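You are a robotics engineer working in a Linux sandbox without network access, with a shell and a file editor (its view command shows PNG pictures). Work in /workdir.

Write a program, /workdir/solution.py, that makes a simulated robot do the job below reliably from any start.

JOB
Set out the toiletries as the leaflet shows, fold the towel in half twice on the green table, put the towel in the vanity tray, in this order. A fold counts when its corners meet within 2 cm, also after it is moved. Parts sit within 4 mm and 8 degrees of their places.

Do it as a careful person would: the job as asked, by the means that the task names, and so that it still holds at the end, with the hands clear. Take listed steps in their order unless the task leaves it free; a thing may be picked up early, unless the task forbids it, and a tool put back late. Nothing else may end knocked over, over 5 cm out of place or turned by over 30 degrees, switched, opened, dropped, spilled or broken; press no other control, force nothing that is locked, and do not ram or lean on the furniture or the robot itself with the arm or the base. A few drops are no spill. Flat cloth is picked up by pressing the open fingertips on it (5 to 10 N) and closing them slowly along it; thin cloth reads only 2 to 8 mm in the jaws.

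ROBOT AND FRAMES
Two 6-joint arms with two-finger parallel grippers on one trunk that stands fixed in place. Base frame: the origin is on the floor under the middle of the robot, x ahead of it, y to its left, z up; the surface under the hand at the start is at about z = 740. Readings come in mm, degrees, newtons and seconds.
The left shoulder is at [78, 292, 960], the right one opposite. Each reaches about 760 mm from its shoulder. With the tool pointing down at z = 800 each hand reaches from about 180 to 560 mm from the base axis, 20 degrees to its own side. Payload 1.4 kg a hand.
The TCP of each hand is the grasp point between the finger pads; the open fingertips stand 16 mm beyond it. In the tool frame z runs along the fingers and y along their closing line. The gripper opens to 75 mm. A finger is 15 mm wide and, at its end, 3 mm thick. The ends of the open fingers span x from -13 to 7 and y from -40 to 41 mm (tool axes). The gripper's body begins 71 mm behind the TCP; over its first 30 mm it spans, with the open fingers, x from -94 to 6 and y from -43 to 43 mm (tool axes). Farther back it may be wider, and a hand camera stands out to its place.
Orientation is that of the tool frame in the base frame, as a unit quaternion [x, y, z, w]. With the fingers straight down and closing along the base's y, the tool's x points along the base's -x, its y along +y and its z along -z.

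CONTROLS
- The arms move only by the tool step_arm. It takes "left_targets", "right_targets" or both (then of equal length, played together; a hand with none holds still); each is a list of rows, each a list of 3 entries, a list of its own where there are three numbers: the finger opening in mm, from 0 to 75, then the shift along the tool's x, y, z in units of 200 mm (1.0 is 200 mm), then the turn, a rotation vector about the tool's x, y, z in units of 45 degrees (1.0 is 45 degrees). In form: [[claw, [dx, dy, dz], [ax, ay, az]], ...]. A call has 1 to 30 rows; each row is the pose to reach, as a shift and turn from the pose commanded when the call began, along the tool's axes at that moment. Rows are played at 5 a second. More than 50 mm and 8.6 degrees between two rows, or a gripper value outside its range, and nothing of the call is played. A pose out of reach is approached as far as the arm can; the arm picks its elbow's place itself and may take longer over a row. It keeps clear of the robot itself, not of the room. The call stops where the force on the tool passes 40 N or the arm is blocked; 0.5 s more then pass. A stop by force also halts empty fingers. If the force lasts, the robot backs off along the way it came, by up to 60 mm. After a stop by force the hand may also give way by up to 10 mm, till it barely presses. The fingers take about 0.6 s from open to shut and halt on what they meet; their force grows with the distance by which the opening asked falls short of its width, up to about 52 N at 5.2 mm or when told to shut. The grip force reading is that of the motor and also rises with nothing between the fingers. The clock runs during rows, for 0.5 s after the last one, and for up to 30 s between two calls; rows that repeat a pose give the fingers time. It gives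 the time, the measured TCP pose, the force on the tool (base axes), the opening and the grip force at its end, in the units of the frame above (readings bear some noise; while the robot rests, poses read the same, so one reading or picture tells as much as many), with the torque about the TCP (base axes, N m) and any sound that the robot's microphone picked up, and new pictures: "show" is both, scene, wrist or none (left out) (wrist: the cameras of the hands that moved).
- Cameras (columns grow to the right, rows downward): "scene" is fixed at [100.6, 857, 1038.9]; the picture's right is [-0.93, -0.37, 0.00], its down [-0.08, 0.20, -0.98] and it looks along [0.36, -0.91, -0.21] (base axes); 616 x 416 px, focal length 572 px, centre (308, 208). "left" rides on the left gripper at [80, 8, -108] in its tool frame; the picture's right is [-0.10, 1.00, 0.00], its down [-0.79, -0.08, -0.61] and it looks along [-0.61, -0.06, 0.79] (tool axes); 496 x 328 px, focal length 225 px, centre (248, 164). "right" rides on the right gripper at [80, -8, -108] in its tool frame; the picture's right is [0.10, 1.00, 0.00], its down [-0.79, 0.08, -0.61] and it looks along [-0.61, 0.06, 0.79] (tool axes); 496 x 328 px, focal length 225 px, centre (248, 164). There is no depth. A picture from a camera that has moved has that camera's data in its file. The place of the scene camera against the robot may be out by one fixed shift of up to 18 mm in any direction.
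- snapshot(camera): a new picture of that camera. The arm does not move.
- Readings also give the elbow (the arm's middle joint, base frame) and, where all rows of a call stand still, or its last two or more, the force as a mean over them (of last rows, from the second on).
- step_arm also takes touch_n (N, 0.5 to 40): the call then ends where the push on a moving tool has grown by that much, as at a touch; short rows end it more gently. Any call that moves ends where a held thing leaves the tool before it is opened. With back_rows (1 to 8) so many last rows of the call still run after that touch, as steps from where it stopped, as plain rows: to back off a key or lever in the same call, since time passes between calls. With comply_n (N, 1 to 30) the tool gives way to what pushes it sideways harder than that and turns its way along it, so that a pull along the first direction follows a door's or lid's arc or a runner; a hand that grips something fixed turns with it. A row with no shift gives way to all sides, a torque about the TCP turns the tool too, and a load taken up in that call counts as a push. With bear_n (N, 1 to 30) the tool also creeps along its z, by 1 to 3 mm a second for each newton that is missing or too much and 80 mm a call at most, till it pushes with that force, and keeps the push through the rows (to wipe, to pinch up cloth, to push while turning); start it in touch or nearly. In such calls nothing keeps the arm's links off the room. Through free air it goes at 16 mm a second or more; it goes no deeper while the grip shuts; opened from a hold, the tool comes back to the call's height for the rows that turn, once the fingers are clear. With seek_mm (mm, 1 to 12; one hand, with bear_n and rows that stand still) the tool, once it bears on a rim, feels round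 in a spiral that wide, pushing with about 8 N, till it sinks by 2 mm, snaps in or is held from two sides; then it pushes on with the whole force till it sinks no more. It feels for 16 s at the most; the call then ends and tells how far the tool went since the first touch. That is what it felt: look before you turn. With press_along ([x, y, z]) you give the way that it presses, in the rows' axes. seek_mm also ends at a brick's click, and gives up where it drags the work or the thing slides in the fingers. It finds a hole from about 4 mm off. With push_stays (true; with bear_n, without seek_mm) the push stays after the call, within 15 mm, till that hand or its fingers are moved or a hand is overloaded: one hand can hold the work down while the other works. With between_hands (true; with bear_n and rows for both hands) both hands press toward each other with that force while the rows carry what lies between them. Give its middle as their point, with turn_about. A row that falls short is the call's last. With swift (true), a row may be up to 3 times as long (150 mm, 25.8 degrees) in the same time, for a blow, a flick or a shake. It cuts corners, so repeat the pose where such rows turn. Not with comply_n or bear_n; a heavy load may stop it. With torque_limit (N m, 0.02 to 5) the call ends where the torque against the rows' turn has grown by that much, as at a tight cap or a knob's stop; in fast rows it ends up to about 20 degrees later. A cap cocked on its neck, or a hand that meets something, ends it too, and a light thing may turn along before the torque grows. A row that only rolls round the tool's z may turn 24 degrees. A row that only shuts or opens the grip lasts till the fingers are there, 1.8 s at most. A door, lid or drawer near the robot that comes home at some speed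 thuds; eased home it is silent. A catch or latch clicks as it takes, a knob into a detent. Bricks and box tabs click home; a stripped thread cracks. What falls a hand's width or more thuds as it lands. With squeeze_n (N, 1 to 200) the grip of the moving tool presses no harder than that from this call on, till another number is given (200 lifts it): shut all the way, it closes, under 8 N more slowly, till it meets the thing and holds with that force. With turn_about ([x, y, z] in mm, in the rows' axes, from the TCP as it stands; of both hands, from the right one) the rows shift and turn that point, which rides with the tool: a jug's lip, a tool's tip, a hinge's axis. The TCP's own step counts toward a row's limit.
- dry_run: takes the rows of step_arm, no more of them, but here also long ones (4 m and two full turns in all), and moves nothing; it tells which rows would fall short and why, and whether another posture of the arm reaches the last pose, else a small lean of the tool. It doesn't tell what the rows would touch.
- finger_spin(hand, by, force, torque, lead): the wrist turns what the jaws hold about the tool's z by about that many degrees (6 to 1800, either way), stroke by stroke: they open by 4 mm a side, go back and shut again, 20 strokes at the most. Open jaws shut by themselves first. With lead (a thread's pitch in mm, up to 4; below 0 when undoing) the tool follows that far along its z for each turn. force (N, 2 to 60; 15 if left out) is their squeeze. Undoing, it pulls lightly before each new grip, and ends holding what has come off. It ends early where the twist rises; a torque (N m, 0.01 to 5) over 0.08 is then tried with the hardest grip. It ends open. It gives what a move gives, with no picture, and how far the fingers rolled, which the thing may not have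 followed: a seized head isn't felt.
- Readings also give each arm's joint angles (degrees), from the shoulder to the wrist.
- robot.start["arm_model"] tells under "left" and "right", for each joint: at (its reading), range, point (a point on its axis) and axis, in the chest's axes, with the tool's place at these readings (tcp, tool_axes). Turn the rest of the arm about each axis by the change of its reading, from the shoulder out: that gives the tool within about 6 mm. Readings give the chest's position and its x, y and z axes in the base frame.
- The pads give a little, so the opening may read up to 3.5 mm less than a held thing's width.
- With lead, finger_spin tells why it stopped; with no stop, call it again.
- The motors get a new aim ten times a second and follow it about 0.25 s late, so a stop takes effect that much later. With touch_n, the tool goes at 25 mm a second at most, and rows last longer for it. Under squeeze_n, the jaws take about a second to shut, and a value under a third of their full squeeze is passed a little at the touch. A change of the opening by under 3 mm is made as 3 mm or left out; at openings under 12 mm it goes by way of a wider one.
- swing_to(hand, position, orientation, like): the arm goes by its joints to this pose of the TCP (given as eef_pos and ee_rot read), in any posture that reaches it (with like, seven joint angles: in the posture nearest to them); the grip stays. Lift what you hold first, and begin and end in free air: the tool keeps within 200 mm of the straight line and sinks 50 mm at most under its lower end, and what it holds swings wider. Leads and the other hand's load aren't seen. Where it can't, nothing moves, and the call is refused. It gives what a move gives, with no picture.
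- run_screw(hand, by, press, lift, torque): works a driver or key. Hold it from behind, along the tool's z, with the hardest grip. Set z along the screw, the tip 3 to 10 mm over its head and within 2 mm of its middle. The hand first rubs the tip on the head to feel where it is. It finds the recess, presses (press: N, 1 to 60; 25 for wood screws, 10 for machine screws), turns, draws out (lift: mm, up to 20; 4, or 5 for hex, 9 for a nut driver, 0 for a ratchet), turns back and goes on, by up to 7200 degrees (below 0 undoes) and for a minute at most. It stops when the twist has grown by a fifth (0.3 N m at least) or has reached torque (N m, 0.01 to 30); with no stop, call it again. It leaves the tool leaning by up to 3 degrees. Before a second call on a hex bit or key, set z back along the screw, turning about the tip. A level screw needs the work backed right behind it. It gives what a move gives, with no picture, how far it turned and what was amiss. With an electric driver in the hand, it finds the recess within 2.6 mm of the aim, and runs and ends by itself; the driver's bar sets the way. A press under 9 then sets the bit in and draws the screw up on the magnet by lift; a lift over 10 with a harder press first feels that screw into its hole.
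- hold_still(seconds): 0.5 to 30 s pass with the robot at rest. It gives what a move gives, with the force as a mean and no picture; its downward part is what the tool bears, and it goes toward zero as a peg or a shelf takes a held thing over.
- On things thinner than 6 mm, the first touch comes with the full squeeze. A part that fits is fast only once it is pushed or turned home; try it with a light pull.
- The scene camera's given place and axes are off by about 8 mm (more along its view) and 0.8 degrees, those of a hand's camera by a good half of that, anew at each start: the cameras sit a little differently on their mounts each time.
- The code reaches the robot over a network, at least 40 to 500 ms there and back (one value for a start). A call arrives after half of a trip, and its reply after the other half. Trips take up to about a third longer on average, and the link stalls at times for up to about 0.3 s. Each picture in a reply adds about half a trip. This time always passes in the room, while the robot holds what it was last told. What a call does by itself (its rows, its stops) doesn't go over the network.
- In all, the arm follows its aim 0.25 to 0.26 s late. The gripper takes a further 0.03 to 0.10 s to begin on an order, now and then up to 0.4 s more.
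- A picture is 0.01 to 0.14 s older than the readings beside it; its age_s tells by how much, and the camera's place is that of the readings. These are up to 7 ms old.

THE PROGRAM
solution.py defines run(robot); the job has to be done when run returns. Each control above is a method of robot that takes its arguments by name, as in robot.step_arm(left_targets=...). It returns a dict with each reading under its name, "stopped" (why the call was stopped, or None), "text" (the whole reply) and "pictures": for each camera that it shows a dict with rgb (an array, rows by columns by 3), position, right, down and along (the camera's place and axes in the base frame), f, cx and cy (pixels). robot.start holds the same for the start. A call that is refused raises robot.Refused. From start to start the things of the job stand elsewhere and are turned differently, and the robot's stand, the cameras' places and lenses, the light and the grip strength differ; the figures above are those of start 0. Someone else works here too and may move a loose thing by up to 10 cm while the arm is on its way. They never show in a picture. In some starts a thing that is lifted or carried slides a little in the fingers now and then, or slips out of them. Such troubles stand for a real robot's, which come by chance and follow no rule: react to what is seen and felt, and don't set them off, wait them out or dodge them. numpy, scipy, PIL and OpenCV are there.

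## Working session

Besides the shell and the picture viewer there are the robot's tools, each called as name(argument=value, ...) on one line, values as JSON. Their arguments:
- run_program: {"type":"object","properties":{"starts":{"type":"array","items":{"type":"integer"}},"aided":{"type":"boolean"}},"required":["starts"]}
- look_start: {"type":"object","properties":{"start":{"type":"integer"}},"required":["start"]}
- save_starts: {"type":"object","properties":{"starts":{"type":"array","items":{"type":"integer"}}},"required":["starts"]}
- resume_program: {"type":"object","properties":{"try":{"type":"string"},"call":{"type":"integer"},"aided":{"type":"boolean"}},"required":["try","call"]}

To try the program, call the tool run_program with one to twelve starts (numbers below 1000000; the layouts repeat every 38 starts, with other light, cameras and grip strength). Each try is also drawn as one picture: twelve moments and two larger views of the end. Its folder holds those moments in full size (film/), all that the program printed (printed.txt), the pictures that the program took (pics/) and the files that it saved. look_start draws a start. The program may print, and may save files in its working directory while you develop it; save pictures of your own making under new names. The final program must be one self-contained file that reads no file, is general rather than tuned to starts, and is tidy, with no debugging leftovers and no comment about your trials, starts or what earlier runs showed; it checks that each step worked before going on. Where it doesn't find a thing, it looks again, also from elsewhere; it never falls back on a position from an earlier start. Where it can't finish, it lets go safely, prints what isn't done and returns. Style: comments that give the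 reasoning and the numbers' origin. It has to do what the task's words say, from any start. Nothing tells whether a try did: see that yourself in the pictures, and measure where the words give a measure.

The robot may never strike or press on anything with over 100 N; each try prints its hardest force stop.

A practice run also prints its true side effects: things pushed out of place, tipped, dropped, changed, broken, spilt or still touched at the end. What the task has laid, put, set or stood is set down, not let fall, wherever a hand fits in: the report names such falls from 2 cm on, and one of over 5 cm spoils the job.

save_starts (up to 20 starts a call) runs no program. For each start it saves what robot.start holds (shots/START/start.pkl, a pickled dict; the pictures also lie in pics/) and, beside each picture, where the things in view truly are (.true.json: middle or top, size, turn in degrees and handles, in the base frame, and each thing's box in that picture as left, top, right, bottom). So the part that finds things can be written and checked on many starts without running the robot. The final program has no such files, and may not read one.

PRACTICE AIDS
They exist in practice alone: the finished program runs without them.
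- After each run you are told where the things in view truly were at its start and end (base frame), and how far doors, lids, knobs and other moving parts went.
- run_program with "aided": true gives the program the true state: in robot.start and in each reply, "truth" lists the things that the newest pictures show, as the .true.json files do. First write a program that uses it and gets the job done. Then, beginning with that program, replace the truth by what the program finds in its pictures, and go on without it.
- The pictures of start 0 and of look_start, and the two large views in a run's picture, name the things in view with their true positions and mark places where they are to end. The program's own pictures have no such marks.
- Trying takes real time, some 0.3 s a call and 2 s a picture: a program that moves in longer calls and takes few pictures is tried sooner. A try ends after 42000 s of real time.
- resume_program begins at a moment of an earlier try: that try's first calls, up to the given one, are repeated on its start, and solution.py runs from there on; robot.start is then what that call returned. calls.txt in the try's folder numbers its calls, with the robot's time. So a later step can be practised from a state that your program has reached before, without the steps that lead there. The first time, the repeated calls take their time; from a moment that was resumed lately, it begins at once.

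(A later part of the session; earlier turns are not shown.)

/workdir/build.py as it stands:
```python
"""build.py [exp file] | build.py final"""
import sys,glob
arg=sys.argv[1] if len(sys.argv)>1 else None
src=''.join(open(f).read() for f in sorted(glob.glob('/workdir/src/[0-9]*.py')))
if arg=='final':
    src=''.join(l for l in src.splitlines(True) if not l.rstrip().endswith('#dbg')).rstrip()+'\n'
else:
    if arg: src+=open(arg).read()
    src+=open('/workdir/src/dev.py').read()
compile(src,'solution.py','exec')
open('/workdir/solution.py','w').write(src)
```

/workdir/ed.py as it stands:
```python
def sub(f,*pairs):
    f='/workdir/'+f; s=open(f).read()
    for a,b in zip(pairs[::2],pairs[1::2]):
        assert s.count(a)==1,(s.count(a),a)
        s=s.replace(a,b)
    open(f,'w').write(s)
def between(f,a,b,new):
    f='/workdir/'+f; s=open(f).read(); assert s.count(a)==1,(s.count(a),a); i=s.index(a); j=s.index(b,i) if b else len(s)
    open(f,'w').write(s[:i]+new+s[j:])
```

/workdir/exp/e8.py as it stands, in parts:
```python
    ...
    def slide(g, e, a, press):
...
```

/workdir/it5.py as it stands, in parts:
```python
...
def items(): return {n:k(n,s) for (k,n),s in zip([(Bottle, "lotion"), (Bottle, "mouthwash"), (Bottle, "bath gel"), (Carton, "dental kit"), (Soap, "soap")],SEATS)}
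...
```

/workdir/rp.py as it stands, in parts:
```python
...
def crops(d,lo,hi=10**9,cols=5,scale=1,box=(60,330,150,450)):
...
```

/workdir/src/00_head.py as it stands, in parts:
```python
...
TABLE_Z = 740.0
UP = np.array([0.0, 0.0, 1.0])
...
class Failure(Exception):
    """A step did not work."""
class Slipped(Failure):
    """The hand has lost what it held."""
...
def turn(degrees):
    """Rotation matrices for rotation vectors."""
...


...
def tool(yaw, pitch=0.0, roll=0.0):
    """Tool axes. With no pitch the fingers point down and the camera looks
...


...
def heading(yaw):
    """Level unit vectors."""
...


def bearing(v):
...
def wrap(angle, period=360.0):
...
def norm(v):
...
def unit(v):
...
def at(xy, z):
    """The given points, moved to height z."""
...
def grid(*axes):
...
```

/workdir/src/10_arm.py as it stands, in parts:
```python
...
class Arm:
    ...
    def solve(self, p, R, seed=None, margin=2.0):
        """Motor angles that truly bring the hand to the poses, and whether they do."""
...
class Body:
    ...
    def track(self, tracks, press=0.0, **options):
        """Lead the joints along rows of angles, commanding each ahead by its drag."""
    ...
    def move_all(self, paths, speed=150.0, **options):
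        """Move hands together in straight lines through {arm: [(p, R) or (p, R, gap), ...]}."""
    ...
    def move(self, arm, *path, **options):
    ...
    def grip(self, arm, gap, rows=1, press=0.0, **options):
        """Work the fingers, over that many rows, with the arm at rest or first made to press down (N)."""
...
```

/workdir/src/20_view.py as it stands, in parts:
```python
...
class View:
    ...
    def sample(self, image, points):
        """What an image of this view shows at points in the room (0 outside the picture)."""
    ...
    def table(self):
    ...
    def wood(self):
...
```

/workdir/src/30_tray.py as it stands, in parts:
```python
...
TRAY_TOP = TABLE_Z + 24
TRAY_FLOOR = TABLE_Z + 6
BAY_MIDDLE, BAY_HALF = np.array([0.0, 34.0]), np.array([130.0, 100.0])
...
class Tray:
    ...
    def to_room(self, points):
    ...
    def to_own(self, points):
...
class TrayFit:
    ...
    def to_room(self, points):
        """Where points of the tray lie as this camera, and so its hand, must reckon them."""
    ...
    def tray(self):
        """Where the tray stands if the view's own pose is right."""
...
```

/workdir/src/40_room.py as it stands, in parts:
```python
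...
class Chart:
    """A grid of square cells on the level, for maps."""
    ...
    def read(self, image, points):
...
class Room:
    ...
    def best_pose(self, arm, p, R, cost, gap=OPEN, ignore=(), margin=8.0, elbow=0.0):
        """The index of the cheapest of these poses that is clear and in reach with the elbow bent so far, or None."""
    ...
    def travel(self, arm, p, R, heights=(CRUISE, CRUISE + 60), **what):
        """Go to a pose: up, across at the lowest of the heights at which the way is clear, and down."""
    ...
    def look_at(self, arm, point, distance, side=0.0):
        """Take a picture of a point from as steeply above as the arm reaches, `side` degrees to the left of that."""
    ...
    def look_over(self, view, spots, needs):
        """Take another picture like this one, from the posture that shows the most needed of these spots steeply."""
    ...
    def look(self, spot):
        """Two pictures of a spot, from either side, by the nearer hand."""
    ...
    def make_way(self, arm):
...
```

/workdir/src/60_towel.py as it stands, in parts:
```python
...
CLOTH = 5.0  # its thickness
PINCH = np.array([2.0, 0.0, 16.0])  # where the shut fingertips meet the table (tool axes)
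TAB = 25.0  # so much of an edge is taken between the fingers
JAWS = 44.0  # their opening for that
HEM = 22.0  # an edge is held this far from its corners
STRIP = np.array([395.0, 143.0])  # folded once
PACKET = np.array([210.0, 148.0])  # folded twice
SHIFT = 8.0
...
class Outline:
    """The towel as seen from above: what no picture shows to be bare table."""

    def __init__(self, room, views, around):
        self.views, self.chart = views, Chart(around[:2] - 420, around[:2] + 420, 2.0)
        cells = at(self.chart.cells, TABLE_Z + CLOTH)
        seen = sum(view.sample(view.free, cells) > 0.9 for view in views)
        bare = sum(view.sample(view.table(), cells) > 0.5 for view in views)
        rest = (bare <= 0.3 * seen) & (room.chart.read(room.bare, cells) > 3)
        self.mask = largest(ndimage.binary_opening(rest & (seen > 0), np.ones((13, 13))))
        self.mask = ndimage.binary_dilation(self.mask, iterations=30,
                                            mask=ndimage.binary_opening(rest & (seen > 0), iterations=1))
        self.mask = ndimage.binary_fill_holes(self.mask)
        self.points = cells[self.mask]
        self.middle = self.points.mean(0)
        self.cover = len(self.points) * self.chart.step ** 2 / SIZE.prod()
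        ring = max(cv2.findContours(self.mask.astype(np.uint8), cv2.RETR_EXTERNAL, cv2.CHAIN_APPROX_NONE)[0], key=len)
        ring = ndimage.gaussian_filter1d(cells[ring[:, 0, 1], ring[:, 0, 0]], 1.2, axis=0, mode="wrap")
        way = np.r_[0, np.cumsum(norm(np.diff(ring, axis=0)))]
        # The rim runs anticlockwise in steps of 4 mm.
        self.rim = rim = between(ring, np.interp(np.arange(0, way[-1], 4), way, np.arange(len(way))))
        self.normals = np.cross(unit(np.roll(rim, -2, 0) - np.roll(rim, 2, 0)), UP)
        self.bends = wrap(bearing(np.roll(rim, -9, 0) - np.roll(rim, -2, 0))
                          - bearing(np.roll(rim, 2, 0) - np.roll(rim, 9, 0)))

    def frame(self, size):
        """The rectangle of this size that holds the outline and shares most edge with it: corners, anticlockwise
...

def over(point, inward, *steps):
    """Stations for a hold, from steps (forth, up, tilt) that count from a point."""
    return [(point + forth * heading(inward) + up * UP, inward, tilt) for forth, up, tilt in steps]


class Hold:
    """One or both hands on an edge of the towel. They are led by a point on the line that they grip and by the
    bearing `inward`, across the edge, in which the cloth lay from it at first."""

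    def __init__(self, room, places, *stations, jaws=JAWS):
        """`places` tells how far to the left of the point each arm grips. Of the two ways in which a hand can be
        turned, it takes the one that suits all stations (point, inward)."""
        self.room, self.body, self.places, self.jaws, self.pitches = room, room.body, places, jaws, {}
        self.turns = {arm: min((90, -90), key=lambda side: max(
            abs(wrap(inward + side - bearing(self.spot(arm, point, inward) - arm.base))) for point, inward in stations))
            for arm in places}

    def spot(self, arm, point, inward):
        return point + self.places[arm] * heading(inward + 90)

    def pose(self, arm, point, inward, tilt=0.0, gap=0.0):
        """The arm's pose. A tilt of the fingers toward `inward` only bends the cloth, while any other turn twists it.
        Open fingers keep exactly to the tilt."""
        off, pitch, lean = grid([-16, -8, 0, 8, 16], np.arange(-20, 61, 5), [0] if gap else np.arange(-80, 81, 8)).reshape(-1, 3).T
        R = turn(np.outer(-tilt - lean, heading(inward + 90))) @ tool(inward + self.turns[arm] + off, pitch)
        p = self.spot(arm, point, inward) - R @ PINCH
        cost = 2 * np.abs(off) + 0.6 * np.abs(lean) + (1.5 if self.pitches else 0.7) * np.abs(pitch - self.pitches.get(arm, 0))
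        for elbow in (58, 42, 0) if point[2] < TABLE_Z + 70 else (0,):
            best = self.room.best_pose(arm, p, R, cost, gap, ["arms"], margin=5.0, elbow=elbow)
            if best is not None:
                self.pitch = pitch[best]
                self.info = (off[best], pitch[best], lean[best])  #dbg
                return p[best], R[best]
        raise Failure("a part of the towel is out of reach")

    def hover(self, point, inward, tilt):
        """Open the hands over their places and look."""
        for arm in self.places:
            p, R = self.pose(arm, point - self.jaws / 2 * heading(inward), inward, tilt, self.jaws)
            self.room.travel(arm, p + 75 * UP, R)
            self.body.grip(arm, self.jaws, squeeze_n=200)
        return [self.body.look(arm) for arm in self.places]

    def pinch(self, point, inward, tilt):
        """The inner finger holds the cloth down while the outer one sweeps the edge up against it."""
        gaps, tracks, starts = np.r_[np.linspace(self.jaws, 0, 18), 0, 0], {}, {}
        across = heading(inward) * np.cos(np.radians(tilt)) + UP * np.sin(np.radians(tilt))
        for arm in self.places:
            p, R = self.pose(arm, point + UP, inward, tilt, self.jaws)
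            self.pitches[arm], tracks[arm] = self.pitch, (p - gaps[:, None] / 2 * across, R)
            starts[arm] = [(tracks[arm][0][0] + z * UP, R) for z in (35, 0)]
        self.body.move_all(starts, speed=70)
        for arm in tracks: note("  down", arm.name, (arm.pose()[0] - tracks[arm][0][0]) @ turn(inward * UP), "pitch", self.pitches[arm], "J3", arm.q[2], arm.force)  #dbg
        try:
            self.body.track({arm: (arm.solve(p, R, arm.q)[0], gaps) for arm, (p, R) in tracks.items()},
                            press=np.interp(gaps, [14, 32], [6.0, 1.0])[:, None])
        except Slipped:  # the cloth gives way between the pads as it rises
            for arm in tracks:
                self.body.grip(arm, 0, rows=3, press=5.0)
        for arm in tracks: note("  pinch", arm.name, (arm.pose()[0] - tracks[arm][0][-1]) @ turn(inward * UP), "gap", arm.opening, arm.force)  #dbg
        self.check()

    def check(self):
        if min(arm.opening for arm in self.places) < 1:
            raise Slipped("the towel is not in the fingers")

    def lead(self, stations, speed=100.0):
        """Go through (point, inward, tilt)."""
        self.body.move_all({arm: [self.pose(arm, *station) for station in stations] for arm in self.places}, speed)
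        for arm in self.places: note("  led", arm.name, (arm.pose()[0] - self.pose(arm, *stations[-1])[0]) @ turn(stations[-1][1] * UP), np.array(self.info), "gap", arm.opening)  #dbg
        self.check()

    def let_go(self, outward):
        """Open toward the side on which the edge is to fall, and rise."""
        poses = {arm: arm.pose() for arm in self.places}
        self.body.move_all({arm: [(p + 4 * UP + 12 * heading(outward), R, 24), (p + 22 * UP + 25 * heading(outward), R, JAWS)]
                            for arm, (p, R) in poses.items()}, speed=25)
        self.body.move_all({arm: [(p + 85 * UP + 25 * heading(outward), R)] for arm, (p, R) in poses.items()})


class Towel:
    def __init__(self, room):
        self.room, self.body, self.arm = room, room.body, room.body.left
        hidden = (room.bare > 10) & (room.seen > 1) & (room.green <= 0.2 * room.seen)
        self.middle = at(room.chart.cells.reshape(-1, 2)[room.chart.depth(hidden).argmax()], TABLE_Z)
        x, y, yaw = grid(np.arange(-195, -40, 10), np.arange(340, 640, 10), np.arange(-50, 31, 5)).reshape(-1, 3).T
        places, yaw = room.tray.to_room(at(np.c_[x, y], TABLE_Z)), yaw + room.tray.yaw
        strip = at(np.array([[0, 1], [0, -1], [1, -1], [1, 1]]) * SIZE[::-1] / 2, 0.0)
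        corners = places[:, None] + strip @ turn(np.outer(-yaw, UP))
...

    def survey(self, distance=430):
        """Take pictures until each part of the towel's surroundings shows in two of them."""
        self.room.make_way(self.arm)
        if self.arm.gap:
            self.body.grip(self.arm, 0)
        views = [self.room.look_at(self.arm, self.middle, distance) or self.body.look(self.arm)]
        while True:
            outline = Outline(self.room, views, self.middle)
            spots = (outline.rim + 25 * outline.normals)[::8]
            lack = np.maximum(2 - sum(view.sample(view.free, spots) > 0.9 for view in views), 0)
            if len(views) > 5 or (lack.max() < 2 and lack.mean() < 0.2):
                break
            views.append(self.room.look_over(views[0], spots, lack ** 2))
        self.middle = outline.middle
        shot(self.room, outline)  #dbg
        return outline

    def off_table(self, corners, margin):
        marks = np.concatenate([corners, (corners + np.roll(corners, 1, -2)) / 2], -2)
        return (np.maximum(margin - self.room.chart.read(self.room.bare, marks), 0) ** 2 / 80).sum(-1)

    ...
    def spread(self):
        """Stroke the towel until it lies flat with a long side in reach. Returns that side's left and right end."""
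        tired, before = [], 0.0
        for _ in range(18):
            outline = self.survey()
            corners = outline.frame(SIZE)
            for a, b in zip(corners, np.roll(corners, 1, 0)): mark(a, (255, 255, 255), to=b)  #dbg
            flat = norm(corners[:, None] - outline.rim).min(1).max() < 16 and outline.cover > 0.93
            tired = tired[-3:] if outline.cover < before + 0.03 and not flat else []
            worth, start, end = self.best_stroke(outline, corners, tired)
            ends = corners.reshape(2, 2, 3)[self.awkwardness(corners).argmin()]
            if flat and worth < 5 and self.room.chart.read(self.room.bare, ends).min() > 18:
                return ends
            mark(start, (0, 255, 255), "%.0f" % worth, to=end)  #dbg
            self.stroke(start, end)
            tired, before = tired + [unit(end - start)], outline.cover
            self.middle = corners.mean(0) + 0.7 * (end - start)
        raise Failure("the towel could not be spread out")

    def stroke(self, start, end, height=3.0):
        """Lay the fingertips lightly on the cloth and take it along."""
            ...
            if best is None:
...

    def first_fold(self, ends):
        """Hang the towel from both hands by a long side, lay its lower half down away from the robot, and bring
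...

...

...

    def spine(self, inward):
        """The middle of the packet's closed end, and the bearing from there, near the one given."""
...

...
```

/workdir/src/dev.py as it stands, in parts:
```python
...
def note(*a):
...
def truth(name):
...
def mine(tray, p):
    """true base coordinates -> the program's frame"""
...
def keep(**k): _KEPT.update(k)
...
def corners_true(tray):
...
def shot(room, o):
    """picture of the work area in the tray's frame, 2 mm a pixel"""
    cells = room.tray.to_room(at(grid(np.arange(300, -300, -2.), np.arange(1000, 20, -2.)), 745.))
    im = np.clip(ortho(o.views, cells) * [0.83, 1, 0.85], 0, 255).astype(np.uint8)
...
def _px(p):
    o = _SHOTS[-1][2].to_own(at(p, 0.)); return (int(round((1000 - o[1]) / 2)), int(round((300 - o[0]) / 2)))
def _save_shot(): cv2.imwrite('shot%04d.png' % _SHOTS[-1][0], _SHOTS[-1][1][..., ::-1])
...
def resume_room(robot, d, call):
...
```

View /workdir/v/a.png

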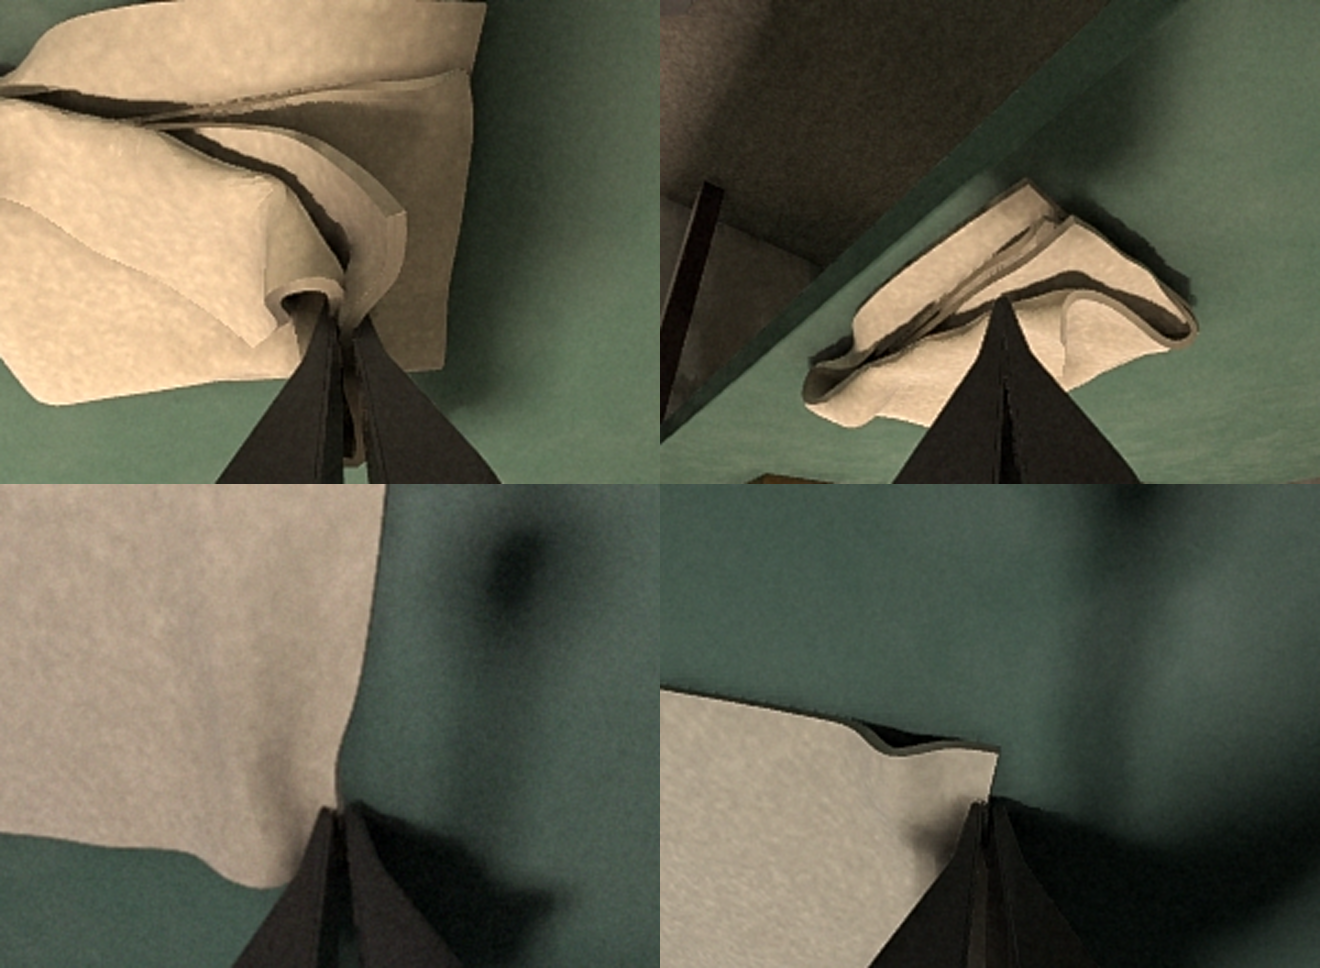

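```bash
cd /workdir && cat > exp/lib2.txt <<'E'
def setup(robot, d, call):
    room = resume_room(robot, d, call)
    T = Towel(room); keep(towel=T)
    return T
def pk(T, tag, *cams):
    """packet: centre, axis bearing, corners against the lowest in its own axes"""
    for c in cams: T.body.robot.snapshot(camera=c)
    t = truth('towel'); tray = T.room.tray
    C, Q, M = corners_true(tray), mine(tray, t['corners']), mine(tray, t['centre'])
    i = norm((Q - C.mean(0))[:, :2]).argmin(); Q = np.roll(Q, -i, 0)
    a, b = Q[0] - Q[1] + Q[3] - Q[2], Q[0] - Q[3] + Q[1] - Q[2]
    if norm(a) < norm(b): a, b = b, a
    P = (C - C[0]) @ turn(bearing(a) * UP)
    note(tag, 'mid', tray.to_own(M)[:2].round(), 'axis %d %d' % (bearing(a), bearing(b)), 'size %d %d' % (norm(a) / 2, norm(b) / 2), 'top', t['top_z'], 'z0 %d' % (C[0, 2] - 740), str(P[1:].round().astype(int).tolist()).replace(' ', ''), 'D %d' % norm((C[:, None] - C)[..., :2]).max())
    return M, bearing(a)
def twist(T, arm, pts, gap=70., z=15., press=2., pitch=0):
    """pts: (point, yaw)"""
    poses = [(at(p, p[2] + z) - tool(y, pitch) @ PINCH, tool(y, pitch)) for p, y in pts]
    p, R = poses[0]
    T.room.travel(arm, p + 80 * UP, R, heights=(830, 900))
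    T.body.move(arm, (p + 50 * UP, R, gap), (p, R), speed=70)
    note('  on', arm.pose()[0] - p, arm.force)
    T.body.move(arm, *poses[1:], speed=60, press=press)
    note('  end', arm.pose()[0] - poses[-1][0], arm.force); T.body.robot.snapshot(camera=arm.name)
    p, R = arm.pose(); T.body.move(arm, (at(p, TABLE_Z + 130), R))
E
cat exp/lib2.txt > exp/e21.py; cat >> exp/e21.py <<'E'
def run(robot):
    T = setup(robot, '024_start17', 697); L = T.body.left; b = T.body
    M, a = pk(T, 'start'); M = at(M, 740.)
    twist(T, L, [(M, a + 90), (M + [0, 80, 0], a + 90 + 45), (M + [0, 80, 0], a + 180)])
    M, a = pk(T, 'centre twist', 'left', 'scene'); M = at(M, 740.) - 40 * heading(a)
    twist(T, L, [(M, a - 90), (M + [40, -20, 0], a - 45), (M + [60, -40, 0], a)], press=3)
    M, a = pk(T, 'front twist', 'left', 'scene')
E
python3 build.py exp/e21.py
```

```text
(no output)
```

resume_program(try="024_start17", call=697, aided=true)

```text
start 17: the program ran to its end; ended at 1258 s after 15 calls; force stops 0; side effects: none; picture: runs/035_start17/film.png
truly, at the start (base frame, mm): lotion bottle middle [343.0, 144.0, 779.0], turned -38.0 degrees; mouthwash bottle middle [360.0, -269.0, 779.0], turned 141.0 degrees; bath gel bottle middle [286.0, 198.0, 779.0], turned 143.0 degrees; dental kit middle [213.0, -78.0, 785.0], turned -50.0 degrees; wrapped soap middle [214.0, -268.0, 750.0], turned 136.0 degrees; towel middle [309.0, 397.0, 760.0], its own corners [[325.0, 437.0, 743.0], [358.0, 317.0, 744.0], [266.0, 276.0, 743.0], [247.0, 525.0, 743.0]], 32% lying open; green table top [530.0, 220.0, 740.0], turned -90.0 degrees; vanity tray top [420.0, -41.0, 746.0], turned -90.0 degrees; vanity tray middle [420.0, -75.0, 752.0], turned -90.0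 degrees
truly, at the end (base frame, mm): lotion bottle middle [531.0, -178.0, 787.0], turned -87.0 degrees; mouthwash bottle middle [481.0, -181.0, 787.0], turned 165.0 degrees; bath gel bottle middle [431.0, -178.0, 787.0], turned 86.0 degrees; dental kit middle [379.0, -179.0, 793.0], turned -90.0 degrees; wrapped soap middle [320.0, -177.0, 768.0], turned -50.0 degrees; towel middle [356.0, 288.0, 752.0], its own corners [[437.0, 346.0, 749.0], [453.0, 371.0, 748.0], [440.0, 357.0, 759.0], [440.0, 347.0, 743.0]], 28% lying open; green table top [530.0, 220.0, 740.0], turned -90.0 degrees; vanity tray top [420.0, -41.0, 746.0], turned -90.0 degrees; vanity tray middle [420.0, -75.0, 752.0], turned -90.0 degrees; leaflet middle [702.0, 84.0, 873.0], turned -97.0 degrees
```

```bash
cd /workdir; cat runs/035*/notes.txt | cut -c1-170; python3 -c "
from rp import *
crops('035_*',698,cols=6)"
```

```text
[697] site [238.8 315.9 740. ] 4.88 [-175.  390.  740.] 6.31
[697] start mid [-89. 283.] axis -92 179 size 201 134 top 773.00 z0 9 [[28,-6,0],[11,1,9],[1,-3,-6]] D 28
[699]   on [-1.1  -2.02 -1.61] [-0.3  0.2  3.4]
[700]   end [ 0.17 -2.07 -3.94] [-0.3  0.5  2.1]
[704] centre twist mid [-90. 359.] axis -8 -97 size 200 134 top 773.00 z0 9 [[29,-7,-1],[11,1,9],[1,-3,-6]] D 30
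[707]   on [-0.33 -0.63 -3.15] [-1.  -0.1  5. ]
[708]   end [-6.22  1.78 -3.9 ] [-1.1  0.2  3.3]
[712] front twist mid [-64. 363.] axis 72 -16 size 201 134 top 772.00 z0 9 [[29,-8,-1],[11,1,10],[2,-3,-6]] D 29
[712] real 81.08 cpu 0.30
```

View /workdir/v/a.png

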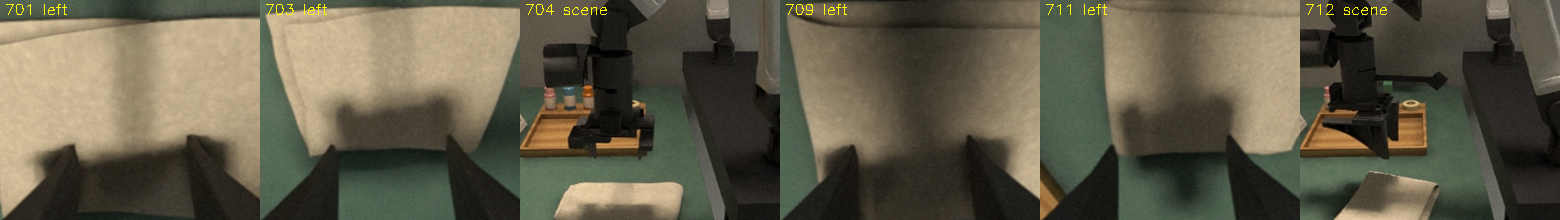

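```bash
cd /workdir && python3 - <<'E'
from ed import *
F='src/60_towel.py'
between(F,'class Hold:','class Towel:','''class Hold:
    """One or both hands on an edge of the towel. They are led by a point on the line that they grip and by the
    bearing `inward`, across the edge, in which the cloth lay from it at first."""

    def __init__(self, room, layers, places, *stations):
        """`places` tells how far to the left of the point each arm grips. Of the two ways in which a hand can be
        turned, it takes the one that suits all stations (point, inward)."""
        self.room, self.body, self.places, self.pitches = room, room.body, places, {}
        self.sags = dict.fromkeys(places, 0.0)
        self.jaws, self.height = TABS[layers] + 20, layers * PRESSED
        self.tilt = np.degrees(np.arcsin(self.height / self.jaws))  # one fingertip on the cloth, one on the table
        self.turns = {arm: min((90, -90), key=lambda side: max(
            abs(wrap(inward + side - bearing(self.spot(arm, point, inward) - arm.base))) for point, inward in stations))
            for arm in places}

    def spot(self, arm, point, inward):
        return point + self.places[arm] * heading(inward + 90) + self.sags[arm] * UP

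    def pose(self, arm, point, inward, tilt=0.0, gap=0.0):
        """The arm's pose. A tilt of the fingers toward `inward` only bends the cloth, while any other turn twists it.
        Open fingers keep exactly to the tilt."""
        off, pitch, lean = grid([-16, -8, 0, 8, 16], np.arange(-20, 61, 5), [0] if gap else np.arange(-80, 81, 8)).reshape(-1, 3).T
        R = turn(np.outer(-self.tilt - tilt - lean, heading(inward + 90))) @ tool(inward + self.turns[arm] + off, pitch)
        p = self.spot(arm, point, inward) - R @ PINCH
        cost = 2 * np.abs(off) + 0.6 * np.abs(lean) + (1.5 if self.pitches else 0.7) * np.abs(pitch - self.pitches.get(arm, 0))
        for elbow in (58, 42, 0) if point[2] < TABLE_Z + 70 else (0,):
            best = self.room.best_pose(arm, p, R, cost, gap, ["arms"], margin=5.0, elbow=elbow)
            if best is not None:
                self.pitch = pitch[best]
                self.info = (off[best], pitch[best], lean[best])  #dbg
                return p[best], R[best]
        raise Failure("a part of the towel is out of reach")

    def hover(self, point, inward):
        """Open the hands over their places and look."""
        for arm in self.places:
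            p, R = self.pose(arm, point - self.jaws / 2 * heading(inward), inward, gap=self.jaws)
            self.room.travel(arm, p + 75 * UP, R)
            self.body.grip(arm, self.jaws, squeeze_n=200)
        return [self.body.look(arm) for arm in self.places]

    def pinch(self, point, inward):
        """The inner finger holds the cloth down while the outer one sweeps the edge up against it."""
        gaps, tracks, starts = np.r_[self.jaws, np.linspace(self.jaws, 0, 18), 0, 0], {}, {}
        across = heading(inward) * np.cos(np.radians(self.tilt)) + UP * np.sin(np.radians(self.tilt))
        for arm in self.places:
            p, R = self.pose(arm, point + self.height * UP, inward, gap=self.jaws)
            self.pitches[arm], tracks[arm] = self.pitch, (p - gaps[:, None] / 2 * across, R)
            starts[arm] = [(tracks[arm][0][0] + z * UP, R) for z in (35, 2)]
        self.body.move_all(starts, speed=70)
        for arm in tracks: note("  down", arm.name, (arm.pose()[0] - tracks[arm][0][0]) @ turn(inward * UP), "pitch", self.pitches[arm], "J3", arm.q[2], arm.force)  #dbg
        try:
            self.body.track({arm: (arm.solve(p, R, arm.q)[0], gaps) for arm, (p, R) in tracks.items()}, press=PRESS)
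        except Slipped:  # the cloth gives way between the pads as it rises
            for arm in tracks:
                self.body.grip(arm, 0, rows=3, press=5.0)
        for arm in tracks: note("  pinch", arm.name, (arm.pose()[0] - tracks[arm][0][-1]) @ turn(inward * UP), "gap", arm.opening, arm.force)  #dbg
        self.check()
        for arm in tracks:  # an arm that reaches far is truly lower than it reads
            self.sags[arm] = arm.pose()[0][2] - tracks[arm][0][-1, 2] + self.height

    def check(self):
        if min(arm.opening for arm in self.places) < 1:
            raise Slipped("the towel is not in the fingers")

    def lead(self, stations, speed=100.0):
        """Go through (point, inward) or (point, inward, tilt)."""
        self.body.move_all({arm: [self.pose(arm, *station) for station in stations] for arm in self.places}, speed)
        for arm in self.places: note("  led", arm.name, (arm.pose()[0] - self.pose(arm, *stations[-1])[0]) @ turn(stations[-1][1] * UP), np.array(self.info), "gap", arm.opening)  #dbg
        self.check()

    def let_go(self, outward):
        """Open toward the side on which the edge is to fall, and rise."""
        poses = {arm: arm.pose() for arm in self.places}
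        self.body.move_all({arm: [(p + 4 * UP + 12 * heading(outward), R, 24), (p + 22 * UP + 25 * heading(outward), R, 44)]
                            for arm, (p, R) in poses.items()}, speed=25)
        self.body.move_all({arm: [(p + 85 * UP + 25 * heading(outward), R)] for arm, (p, R) in poses.items()})


''')
sub(F,'''TAB = 25.0  # so much of an edge is taken between the fingers
JAWS = 44.0  # their opening for that
''','''TABS = {1: 24.0, 2: 30.0, 4: 38.0}  # so much of an edge with so many layers is taken between the fingers
PRESSED = 3.5  # a layer's thickness under a fingertip
PRESS = 5.0
''','''    return [(point + forth * heading(inward) + up * UP, inward, tilt) for forth, up, tilt in steps]''','''    return [(point + forth * heading(inward) + up * UP, inward, *tilt) for forth, up, *tilt in steps]''',
'PACKET = np.array([210.0, 148.0])','PACKET = np.array([210.0, 146.0])',
'''    def __init__(self, room, views, around):
        self.views, self.chart = views, Chart(around[:2] - 420, around[:2] + 420, 2.0)
        cells = at(self.chart.cells, TABLE_Z + CLOTH)
''','''    def __init__(self, room, views, around, in_tray=False):
        self.views, self.chart = views, Chart(around[:2] - 420, around[:2] + 420, 2.0)
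        cells = at(self.chart.cells, TRAY_TOP if in_tray else TABLE_Z + CLOTH)
''','''        bare = sum(view.sample(view.table(), cells) > 0.5 for view in views)
        rest = (bare <= 0.3 * seen) & (room.chart.read(room.bare, cells) > 3)
''','''        bare = sum(view.sample(view.table() | (in_tray & view.wood()), cells) > 0.5 for view in views)
        rest = (bare <= 0.3 * seen) & (room.chart.read(room.table if in_tray else room.bare, cells) > 3)
        rest &= room.tray.to_own(cells)[..., 1] > BAY_MIDDLE[1] - BAY_HALF[1] - 10
''')
between(F,'    def stroke(','    def first_fold','''    def slide(self, arm, points, turns, gap):
        """Lay the fingertips lightly on the cloth and take it along through these points, turning it so far."""
        pitch = np.arange(0, 76, 4)
        for off in (0, 15, -15, 30, -30, 50, -50):
            poses = []
            for point, yaw in zip(points, bearing(points.mean(0) - arm.base) + off + turns - turns.mean()):
                R = tool(yaw, pitch)
                best = self.room.best_pose(arm, point - R @ PINCH, R, pitch, gap, margin=6.0, elbow=36)
                poses += [] if best is None else [(point - R[best] @ PINCH, R[best])]
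            if len(poses) == len(points):
                break
        else:
            raise Failure("a part of the towel is out of reach")
        p, R = poses[0]
        self.room.travel(arm, p + 90 * UP, R)
        self.body.move(arm, (p + 60 * UP, R, gap), (p, R), speed=90)
        self.body.move(arm, *poses[1:], speed=90, press=2.0)
        note("  slid", arm.pose()[0] - poses[-1][0], arm.force)  #dbg
        p, R = arm.pose()
        self.body.move(arm, (at(p, TABLE_Z + 120), R))

''')
sub(F,'self.stroke(start, end)','self.slide(self.arm, at(np.linspace(start, end, 3), TABLE_Z + 3), np.zeros(3), 26.0)')
between(F,'    def survey(','    def off_table','''    def survey(self, distance=430, arm=None):
        """Take pictures until each part of the towel's surroundings shows in two of them. Another arm is
        named once the towel is in the tray."""
        in_tray, arm = arm is not None, arm or self.arm
        self.room.make_way(arm)
        if arm.gap:
            self.body.grip(arm, 0)
        views = [self.room.look_at(arm, self.middle, distance) or self.body.look(arm)]
        while True:
            outline = Outline(self.room, views, self.middle, in_tray)
            spots = (outline.rim + 25 * outline.normals)[::8]
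            lack = np.maximum(2 - sum(view.sample(view.free, spots) > 0.9 for view in views), 0)
            if len(views) > 5 or (lack.max() < 2 and lack.mean() < 0.2):
                break
            views.append(self.room.look_over(views[0], spots, lack ** 2))
        self.middle = outline.middle
        shot(self.room, outline)  #dbg
        return outline

''')
between(F,'    def spine(','','''    def packet(self, inward, arm=None):
        """The packet's middle, and the bearing from its closed end, which is near the one given."""
        outline = self.survey(330, arm)
        corners = outline.frame(PACKET)
        inward += wrap(bearing(corners[1] - corners[0]) - inward, 180)
        own = (outline.rim - outline.middle) @ turn(inward * UP)
        middle = outline.middle + turn(inward * UP) @ (own.min(0) + own.max(0)) / 2
        note("packet", self.room.tray.to_own(middle), inward, np.ptp(own, axis=0))  #dbg
        return middle, inward

    def turn_packet(self, arm, middle, inward, goal, yaw):
        """Slide the packet to a pose. It follows nine tenths of the hand's turn."""
        turns = np.linspace(0, wrap(yaw - inward), 4)
        hand = 25 * unit(at(arm.base - goal, 0.0))
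        points = np.linspace(at(middle, goal[2]), goal, 4) + turn(np.outer(turns - turns.mean(), UP)) @ hand
        self.slide(arm, points + 4 * PRESSED * UP, turns / 0.92, 70.0)
        self.middle = goal

    def stow(self, inward):
        """Bring the packet up to the tray, draw it in over the rim by its closed end, and turn it to lie along the
        bay. It is never hung up, since that shifts its layers."""
        room, tray = self.room, self.room.tray
        bay, end = tray.to_room(at(BAY_MIDDLE, TRAY_FLOOR)), tray.to_room([25, 15, TRAY_FLOOR])
        arm = min(self.body.arms, key=lambda arm: norm(arm.base - bay))
        self.turn_packet(self.arm, *self.packet(inward), tray.to_room([-125, 290, TABLE_Z]), tray.yaw + 110)
        middle, inward = self.packet(tray.yaw + 110)
        pk(self, "STAGED")  #dbg
        room.make_way(arm)
        spine = at(middle, TABLE_Z) - PACKET[0] / 2 * heading(inward)
        hold = Hold(room, 4, {arm: 0.0}, (spine, inward), (end, inward))
        spine = sharpen_edge(hold.hover(spine + TABS[4] * heading(inward), inward)[0], spine, inward)
        point = spine + TABS[4] * heading(inward)
        hold.pinch(point, inward)
        pk(self, "pinched", arm.name)  #dbg
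        swing = wrap(bearing(point - end) - inward)
        hold.lead([(point + part * (end - point) + up * UP, inward + part * swing) for part, up in ((0.04, 45), (0.15, 72), (0.5, 72))], speed=60)
        pk(self, "half", "scene", arm.name)  #dbg
        hold.lead([(point + part * (end - point) + up * UP, inward + part * swing) for part, up in ((0.68, 68), (1, 12))], speed=60)
        pk(self, "laid", "scene", arm.name)  #dbg
        inward += swing
        hold.let_go(inward + 180)
        self.middle = end + 70 * heading(inward)
        middle, inward = self.packet(inward, arm)
        pk(self, "DRAWN", "scene")  #dbg
        self.turn_packet(arm, middle, inward, bay, tray.yaw + 180)
        self.packet(tray.yaw + 180, arm)
        pk(self, "STOWED", "scene")  #dbg
''')
sub(F,'''def over(point''','''def sharpen_edge(view, point, inward):
    """Where an edge of cloth on the bare table lies, from a guess of a point of it and the bearing across it."""
    cloth = cv2.GaussianBlur(view.free * (1 - 2 * view.table().astype(np.float32)), (0, 0), 1.0)
    probes = at(grid([-7, -5, -3, -1, 1, 3, 5, 7], np.arange(-24, 25, 6)).reshape(-1, 2), CLOTH)
    places = point + np.outer(np.arange(-35, 35, 0.5), heading(inward))
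    scores = view.sample(cloth, places[:, None] + probes @ turn(-inward * UP)) @ np.sign(probes[:, 0]) / len(probes)
    note("  edge", view.arm.name, (places[scores.argmax()] - point) @ heading(inward), scores.max())  #dbg
    if scores.max() < 0.4:
        raise Failure("the towel's edge is not where it should be")
    return places[scores.argmax()]


def over(point''')
s=open('exp/lib2.txt').read()
open('src/dev.py','a').write(s[:s.index('def twist')])
sub('src/dev.py','np.arange(1000, 20, -2.)','np.arange(880, -100, -2.)','(1000 - o[1])','(880 - o[1])')
E
cat > exp/e22.py <<'E'
def run(robot):
    T = setup(robot, '035_start17', 712)
    M, a = pk(T, 'start'); T.middle = at(M, 740.)
    T.stow(a)
E
python3 build.py exp/e22.py; tail -2 runs/035_start17/calls.txt | cut -c1-100
```

```text
711 1256.6 s snapshot
712 1257.2 s snapshot
```

resume_program(try="035_start17", call=712, aided=true)

```text
start 17: the program ran to its end; ended at 1421 s after 74 calls; force stops 0; side effects: none; picture: runs/036_start17/film.png
truly, at the start (base frame, mm): lotion bottle middle [343.0, 144.0, 779.0], turned -38.0 degrees; mouthwash bottle middle [360.0, -269.0, 779.0], turned 141.0 degrees; bath gel bottle middle [286.0, 198.0, 779.0], turned 143.0 degrees; dental kit middle [213.0, -78.0, 785.0], turned -50.0 degrees; wrapped soap middle [214.0, -268.0, 750.0], turned 136.0 degrees; towel middle [309.0, 397.0, 760.0], its own corners [[325.0, 437.0, 743.0], [358.0, 317.0, 744.0], [266.0, 276.0, 743.0], [247.0, 525.0, 743.0]], 32% lying open; green table top [530.0, 220.0, 740.0], turned -90.0 degrees; vanity tray top [420.0, -41.0, 746.0], turned -90.0 degrees; vanity tray middle [420.0, -75.0, 752.0], turned -90.0 degrees
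truly, at the end (base frame, mm): lotion bottle middle [531.0, -178.0, 787.0], turned -87.0 degrees; mouthwash bottle middle [481.0, -181.0, 787.0], turned 165.0 degrees; bath gel bottle middle [431.0, -178.0, 787.0], turned 86.0 degrees; dental kit middle [379.0, -179.0, 793.0], turned -90.0 degrees; wrapped soap middle [320.0, -177.0, 768.0], turned -50.0 degrees; towel middle [405.0, -10.0, 761.0], its own corners [[407.0, 92.0, 792.0], [363.0, 87.0, 801.0], [370.0, 69.0, 795.0], [409.0, 105.0, 761.0]], 26% lying open; green table top [530.0, 220.0, 740.0], turned -90.0 degrees; vanity tray top [420.0, -41.0, 746.0], turned -90.0 degrees; vanity tray middle [420.0, -75.0, 752.0], turned -90.0 degrees; leaflet middle [702.0, 84.0, 873.0], turned -97.0 degrees
```

```bash
cd /workdir; cat runs/036*/notes.txt | grep -v shot | cut -c1-170; python3 -c "
from rp import *
crops('036_*',730,cols=6)"
```

```text
[712] site [238.8 315.9 740. ] 4.88 [-175.  390.  740.] 6.31
[712] start mid [-64. 363.] axis 72 -16 size 201 134 top 772.00 z0 9 [[29,-8,-1],[11,1,10],[2,-3,-6]] D 29
[724] packet [-64.5 370.7 745. ] 73.50 [219.9 149.4   0. ]
[727]   slid [ 5.76  1.2  -1.22] [3.4 0.6 1.8]
[739] packet [-121.   296.8  745. ] 109.50 [219.5 149.9   0. ]
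[739] STAGED mid [-114.  289.] axis 110 22 size 200 135 top 772.00 z0 8 [[29,-8,-1],[12,1,11],[2,-3,-5]] D 30
[745]   edge right -5.00 0.74
[746]   down right [ 1.66 -2.24  4.01] pitch 10 J3 73.74 [-1.4 -2.4  2.3]
[747]   pinch right [-4.78 -2.41 -0.06] gap 8.00 [-2.1 -4.5  6.1]
[748] pinched mid [-113.  287.] axis 111 24 size 193 124 top 779.00 z0 8 [[28,-8,1],[11,1,11],[2,-3,-5]] D 29
[749]   led right [-0.43  1.82 -3.43] [ 0 10  0] gap 7.90
[751] half mid [-60. 174.] axis 112 26 size 179 128 top 846.00 z0 9 [[28,-9,1],[11,0,9],[2,-3,-6]] D 29
[752]   led right [ 2.19  2.01 -0.79] [ 0 10  0] gap 7.80
[754] laid mid [-13.  82.] axis 121 32 size 179 129 top 794.00 z0 19 [[22,-5,-1],[2,-3,13],[2,-3,-16]] D 22
[768] packet [-20.3  83.1 764. ] 120.00 [210.6 162.1   0. ]
[769] DRAWN mid [-13.  80.] axis 120 29 size 189 132 top 791.00 z0 19 [[21,-5,0],[2,-3,13],[1,-4,-16]] D 21
[772]   slid [-14.68  10.02   0.62] [-0.9  4.4  3.2]
[785] packet [-27.2  68.9 764. ] 126.00 [212.1 166.1   0. ]
[786] STOWED mid [-15.  65.] axis 124 33 size 187 129 top 801.00 z0 52 [[21,39,9],[2,44,3],[10,-9,-31]] D 53
[786] real 245.22 cpu 2.78
```

View /workdir/v/a.png

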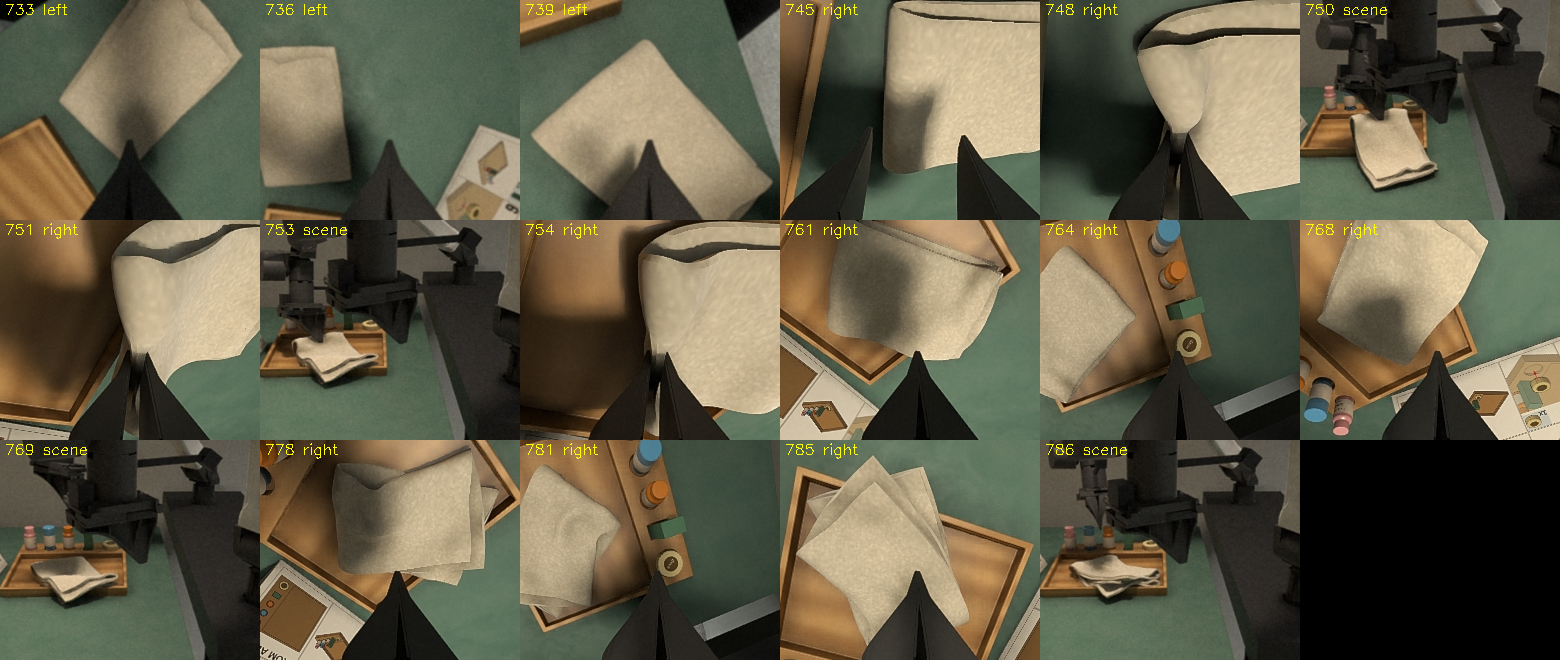

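```bash
cd /workdir && cat > exp/e23.py <<'E'
def run(robot):
    self = T = setup(robot, '036_start17', 739)
    M, a = pk(T, 'start'); T.middle = at(M, 740.)
    room, tray = self.room, self.room.tray
    end = tray.to_room([0, 34 - 73 + 38, TRAY_FLOOR]); arm = T.body.right
    self.turn_packet(self.arm, tray.to_room([-121, 297, 745]), 109.5, tray.to_room([-70, 290, TABLE_Z]), tray.yaw + 195)
    middle, inward = self.packet(tray.yaw + 195); inward -= 90
    pk(self, "STAGED")
    room.make_way(arm)
    spine = at(middle, TABLE_Z) - PACKET[1] / 2 * heading(inward)
    hold = Hold(room, 4, {arm: 0.0}, (spine, inward), (end, inward))
    spine = sharpen_edge(hold.hover(spine + TABS[4] * heading(inward), inward)[0], spine, inward)
    point = spine + TABS[4] * heading(inward)
    hold.pinch(point, inward)
    pk(self, "pinched", arm.name)
    last = tray.yaw + 90
    hold.lead(over(point, inward, (-5, 40), (-25, 66)), speed=60)
    pk(self, "lifted", "scene", arm.name)
    hold.lead(over(end, last, (100, 60)), speed=60)
    pk(self, "half", "scene", arm.name)
    hold.lead(over(end, last, (60, 52), (0, 12)), speed=60)
    pk(self, "laid", "scene", arm.name)
    hold.let_go(last + 180)
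    pk(self, "STOWED", "scene", arm.name)
E
python3 build.py exp/e23.py
```

```text
(no output)
```

resume_program(try="036_start17", call=739, aided=true)

```text
start 17: the program ran to its end; ended at 1395 s after 37 calls; force stops 0; side effects: none; picture: runs/037_start17/film.png
truly, at the start (base frame, mm): lotion bottle middle [343.0, 144.0, 779.0], turned -38.0 degrees; mouthwash bottle middle [360.0, -269.0, 779.0], turned 141.0 degrees; bath gel bottle middle [286.0, 198.0, 779.0], turned 143.0 degrees; dental kit middle [213.0, -78.0, 785.0], turned -50.0 degrees; wrapped soap middle [214.0, -268.0, 750.0], turned 136.0 degrees; towel middle [309.0, 397.0, 760.0], its own corners [[325.0, 437.0, 743.0], [358.0, 317.0, 744.0], [266.0, 276.0, 743.0], [247.0, 525.0, 743.0]], 32% lying open; green table top [530.0, 220.0, 740.0], turned -90.0 degrees; vanity tray top [420.0, -41.0, 746.0], turned -90.0 degrees; vanity tray middle [420.0, -75.0, 752.0], turned -90.0 degrees
truly, at the end (base frame, mm): lotion bottle middle [531.0, -178.0, 787.0], turned -87.0 degrees; mouthwash bottle middle [481.0, -181.0, 787.0], turned 165.0 degrees; bath gel bottle middle [431.0, -178.0, 787.0], turned 86.0 degrees; dental kit middle [379.0, -179.0, 793.0], turned -90.0 degrees; wrapped soap middle [320.0, -177.0, 768.0], turned -50.0 degrees; towel middle [419.0, -19.0, 759.0], its own corners [[334.0, 35.0, 756.0], [302.0, 26.0, 753.0], [315.0, 17.0, 760.0], [336.0, 42.0, 749.0]], 26% lying open; green table top [530.0, 220.0, 740.0], turned -90.0 degrees; vanity tray top [420.0, -41.0, 746.0], turned -90.0 degrees; vanity tray middle [420.0, -75.0, 752.0], turned -90.0 degrees; leaflet middle [702.0, 84.0, 873.0], turned -97.0 degrees
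```

```bash
cd /workdir; cat runs/037*/notes.txt | grep -v shot | cut -c1-170; python3 -c "
from rp import *
crops('037_*',756,cols=6)"
```

```text
[739] site [238.8 315.9 740. ] 4.88 [-175.  390.  740.] 6.31
[739] start mid [-114.  289.] axis 110 22 size 200 135 top 772.00 z0 8 [[29,-8,-1],[12,1,11],[2,-3,-5]] D 30
[743]   slid [-9.22  2.06 -2.53] [-1.4  1.1  4.2]
[755] packet [-80.9 294.1 745. ] 193.50 [219.9 150.    0. ]
[755] STAGED mid [-74. 294.] axis -166 106 size 198 135 top 770.00 z0 8 [[28,-7,0],[11,0,11],[1,-3,-5]] D 29
[760]   edge right -2.00 0.91
[761]   down right [ 1.75 -3.32  4.73] pitch 20 J3 75.39 [1.  0.4 2.7]
[762]   pinch right [-7.78 -1.34 -1.29] gap 5.90 [-1.7 -5.5  6.4]
[763] pinched mid [-73. 290.] axis -164 110 size 191 131 top 786.00 z0 9 [[29,-6,3],[12,-1,10],[1,-4,-6]] D 30
[764]   led right [-1.16  2.64 -6.93] [ 0 20  0] gap 5.80
[766] lifted mid [-73. 264.] axis -166 104 size 186 118 top 827.00 z0 8 [[29,-2,-1],[12,-1,9],[2,-4,-5]] D 29
[767]   led right [ 0.57  1.98 -2.62] [ 0 20  0] gap 5.80
[769] half mid [ -9. 141.] axis -169 102 size 185 121 top 837.00 z0 15 [[28,1,1],[14,5,17],[0,-2,-9]] D 28
[770]   led right [ 3.8  -0.35 -1.07] [ 0 20  0] gap 5.80
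[772] laid mid [-1. 57.] axis -172 96 size 184 121 top 802.00 z0 16 [[33,3,-4],[20,15,5],[-3,-8,-7]] D 37
[776] STOWED mid [-1. 56.] axis -169 95 size 187 128 top 784.00 z0 16 [[33,3,-3],[22,14,4],[-3,-7,-7]] D 37
[776] real 195.52 cpu 1.27
```

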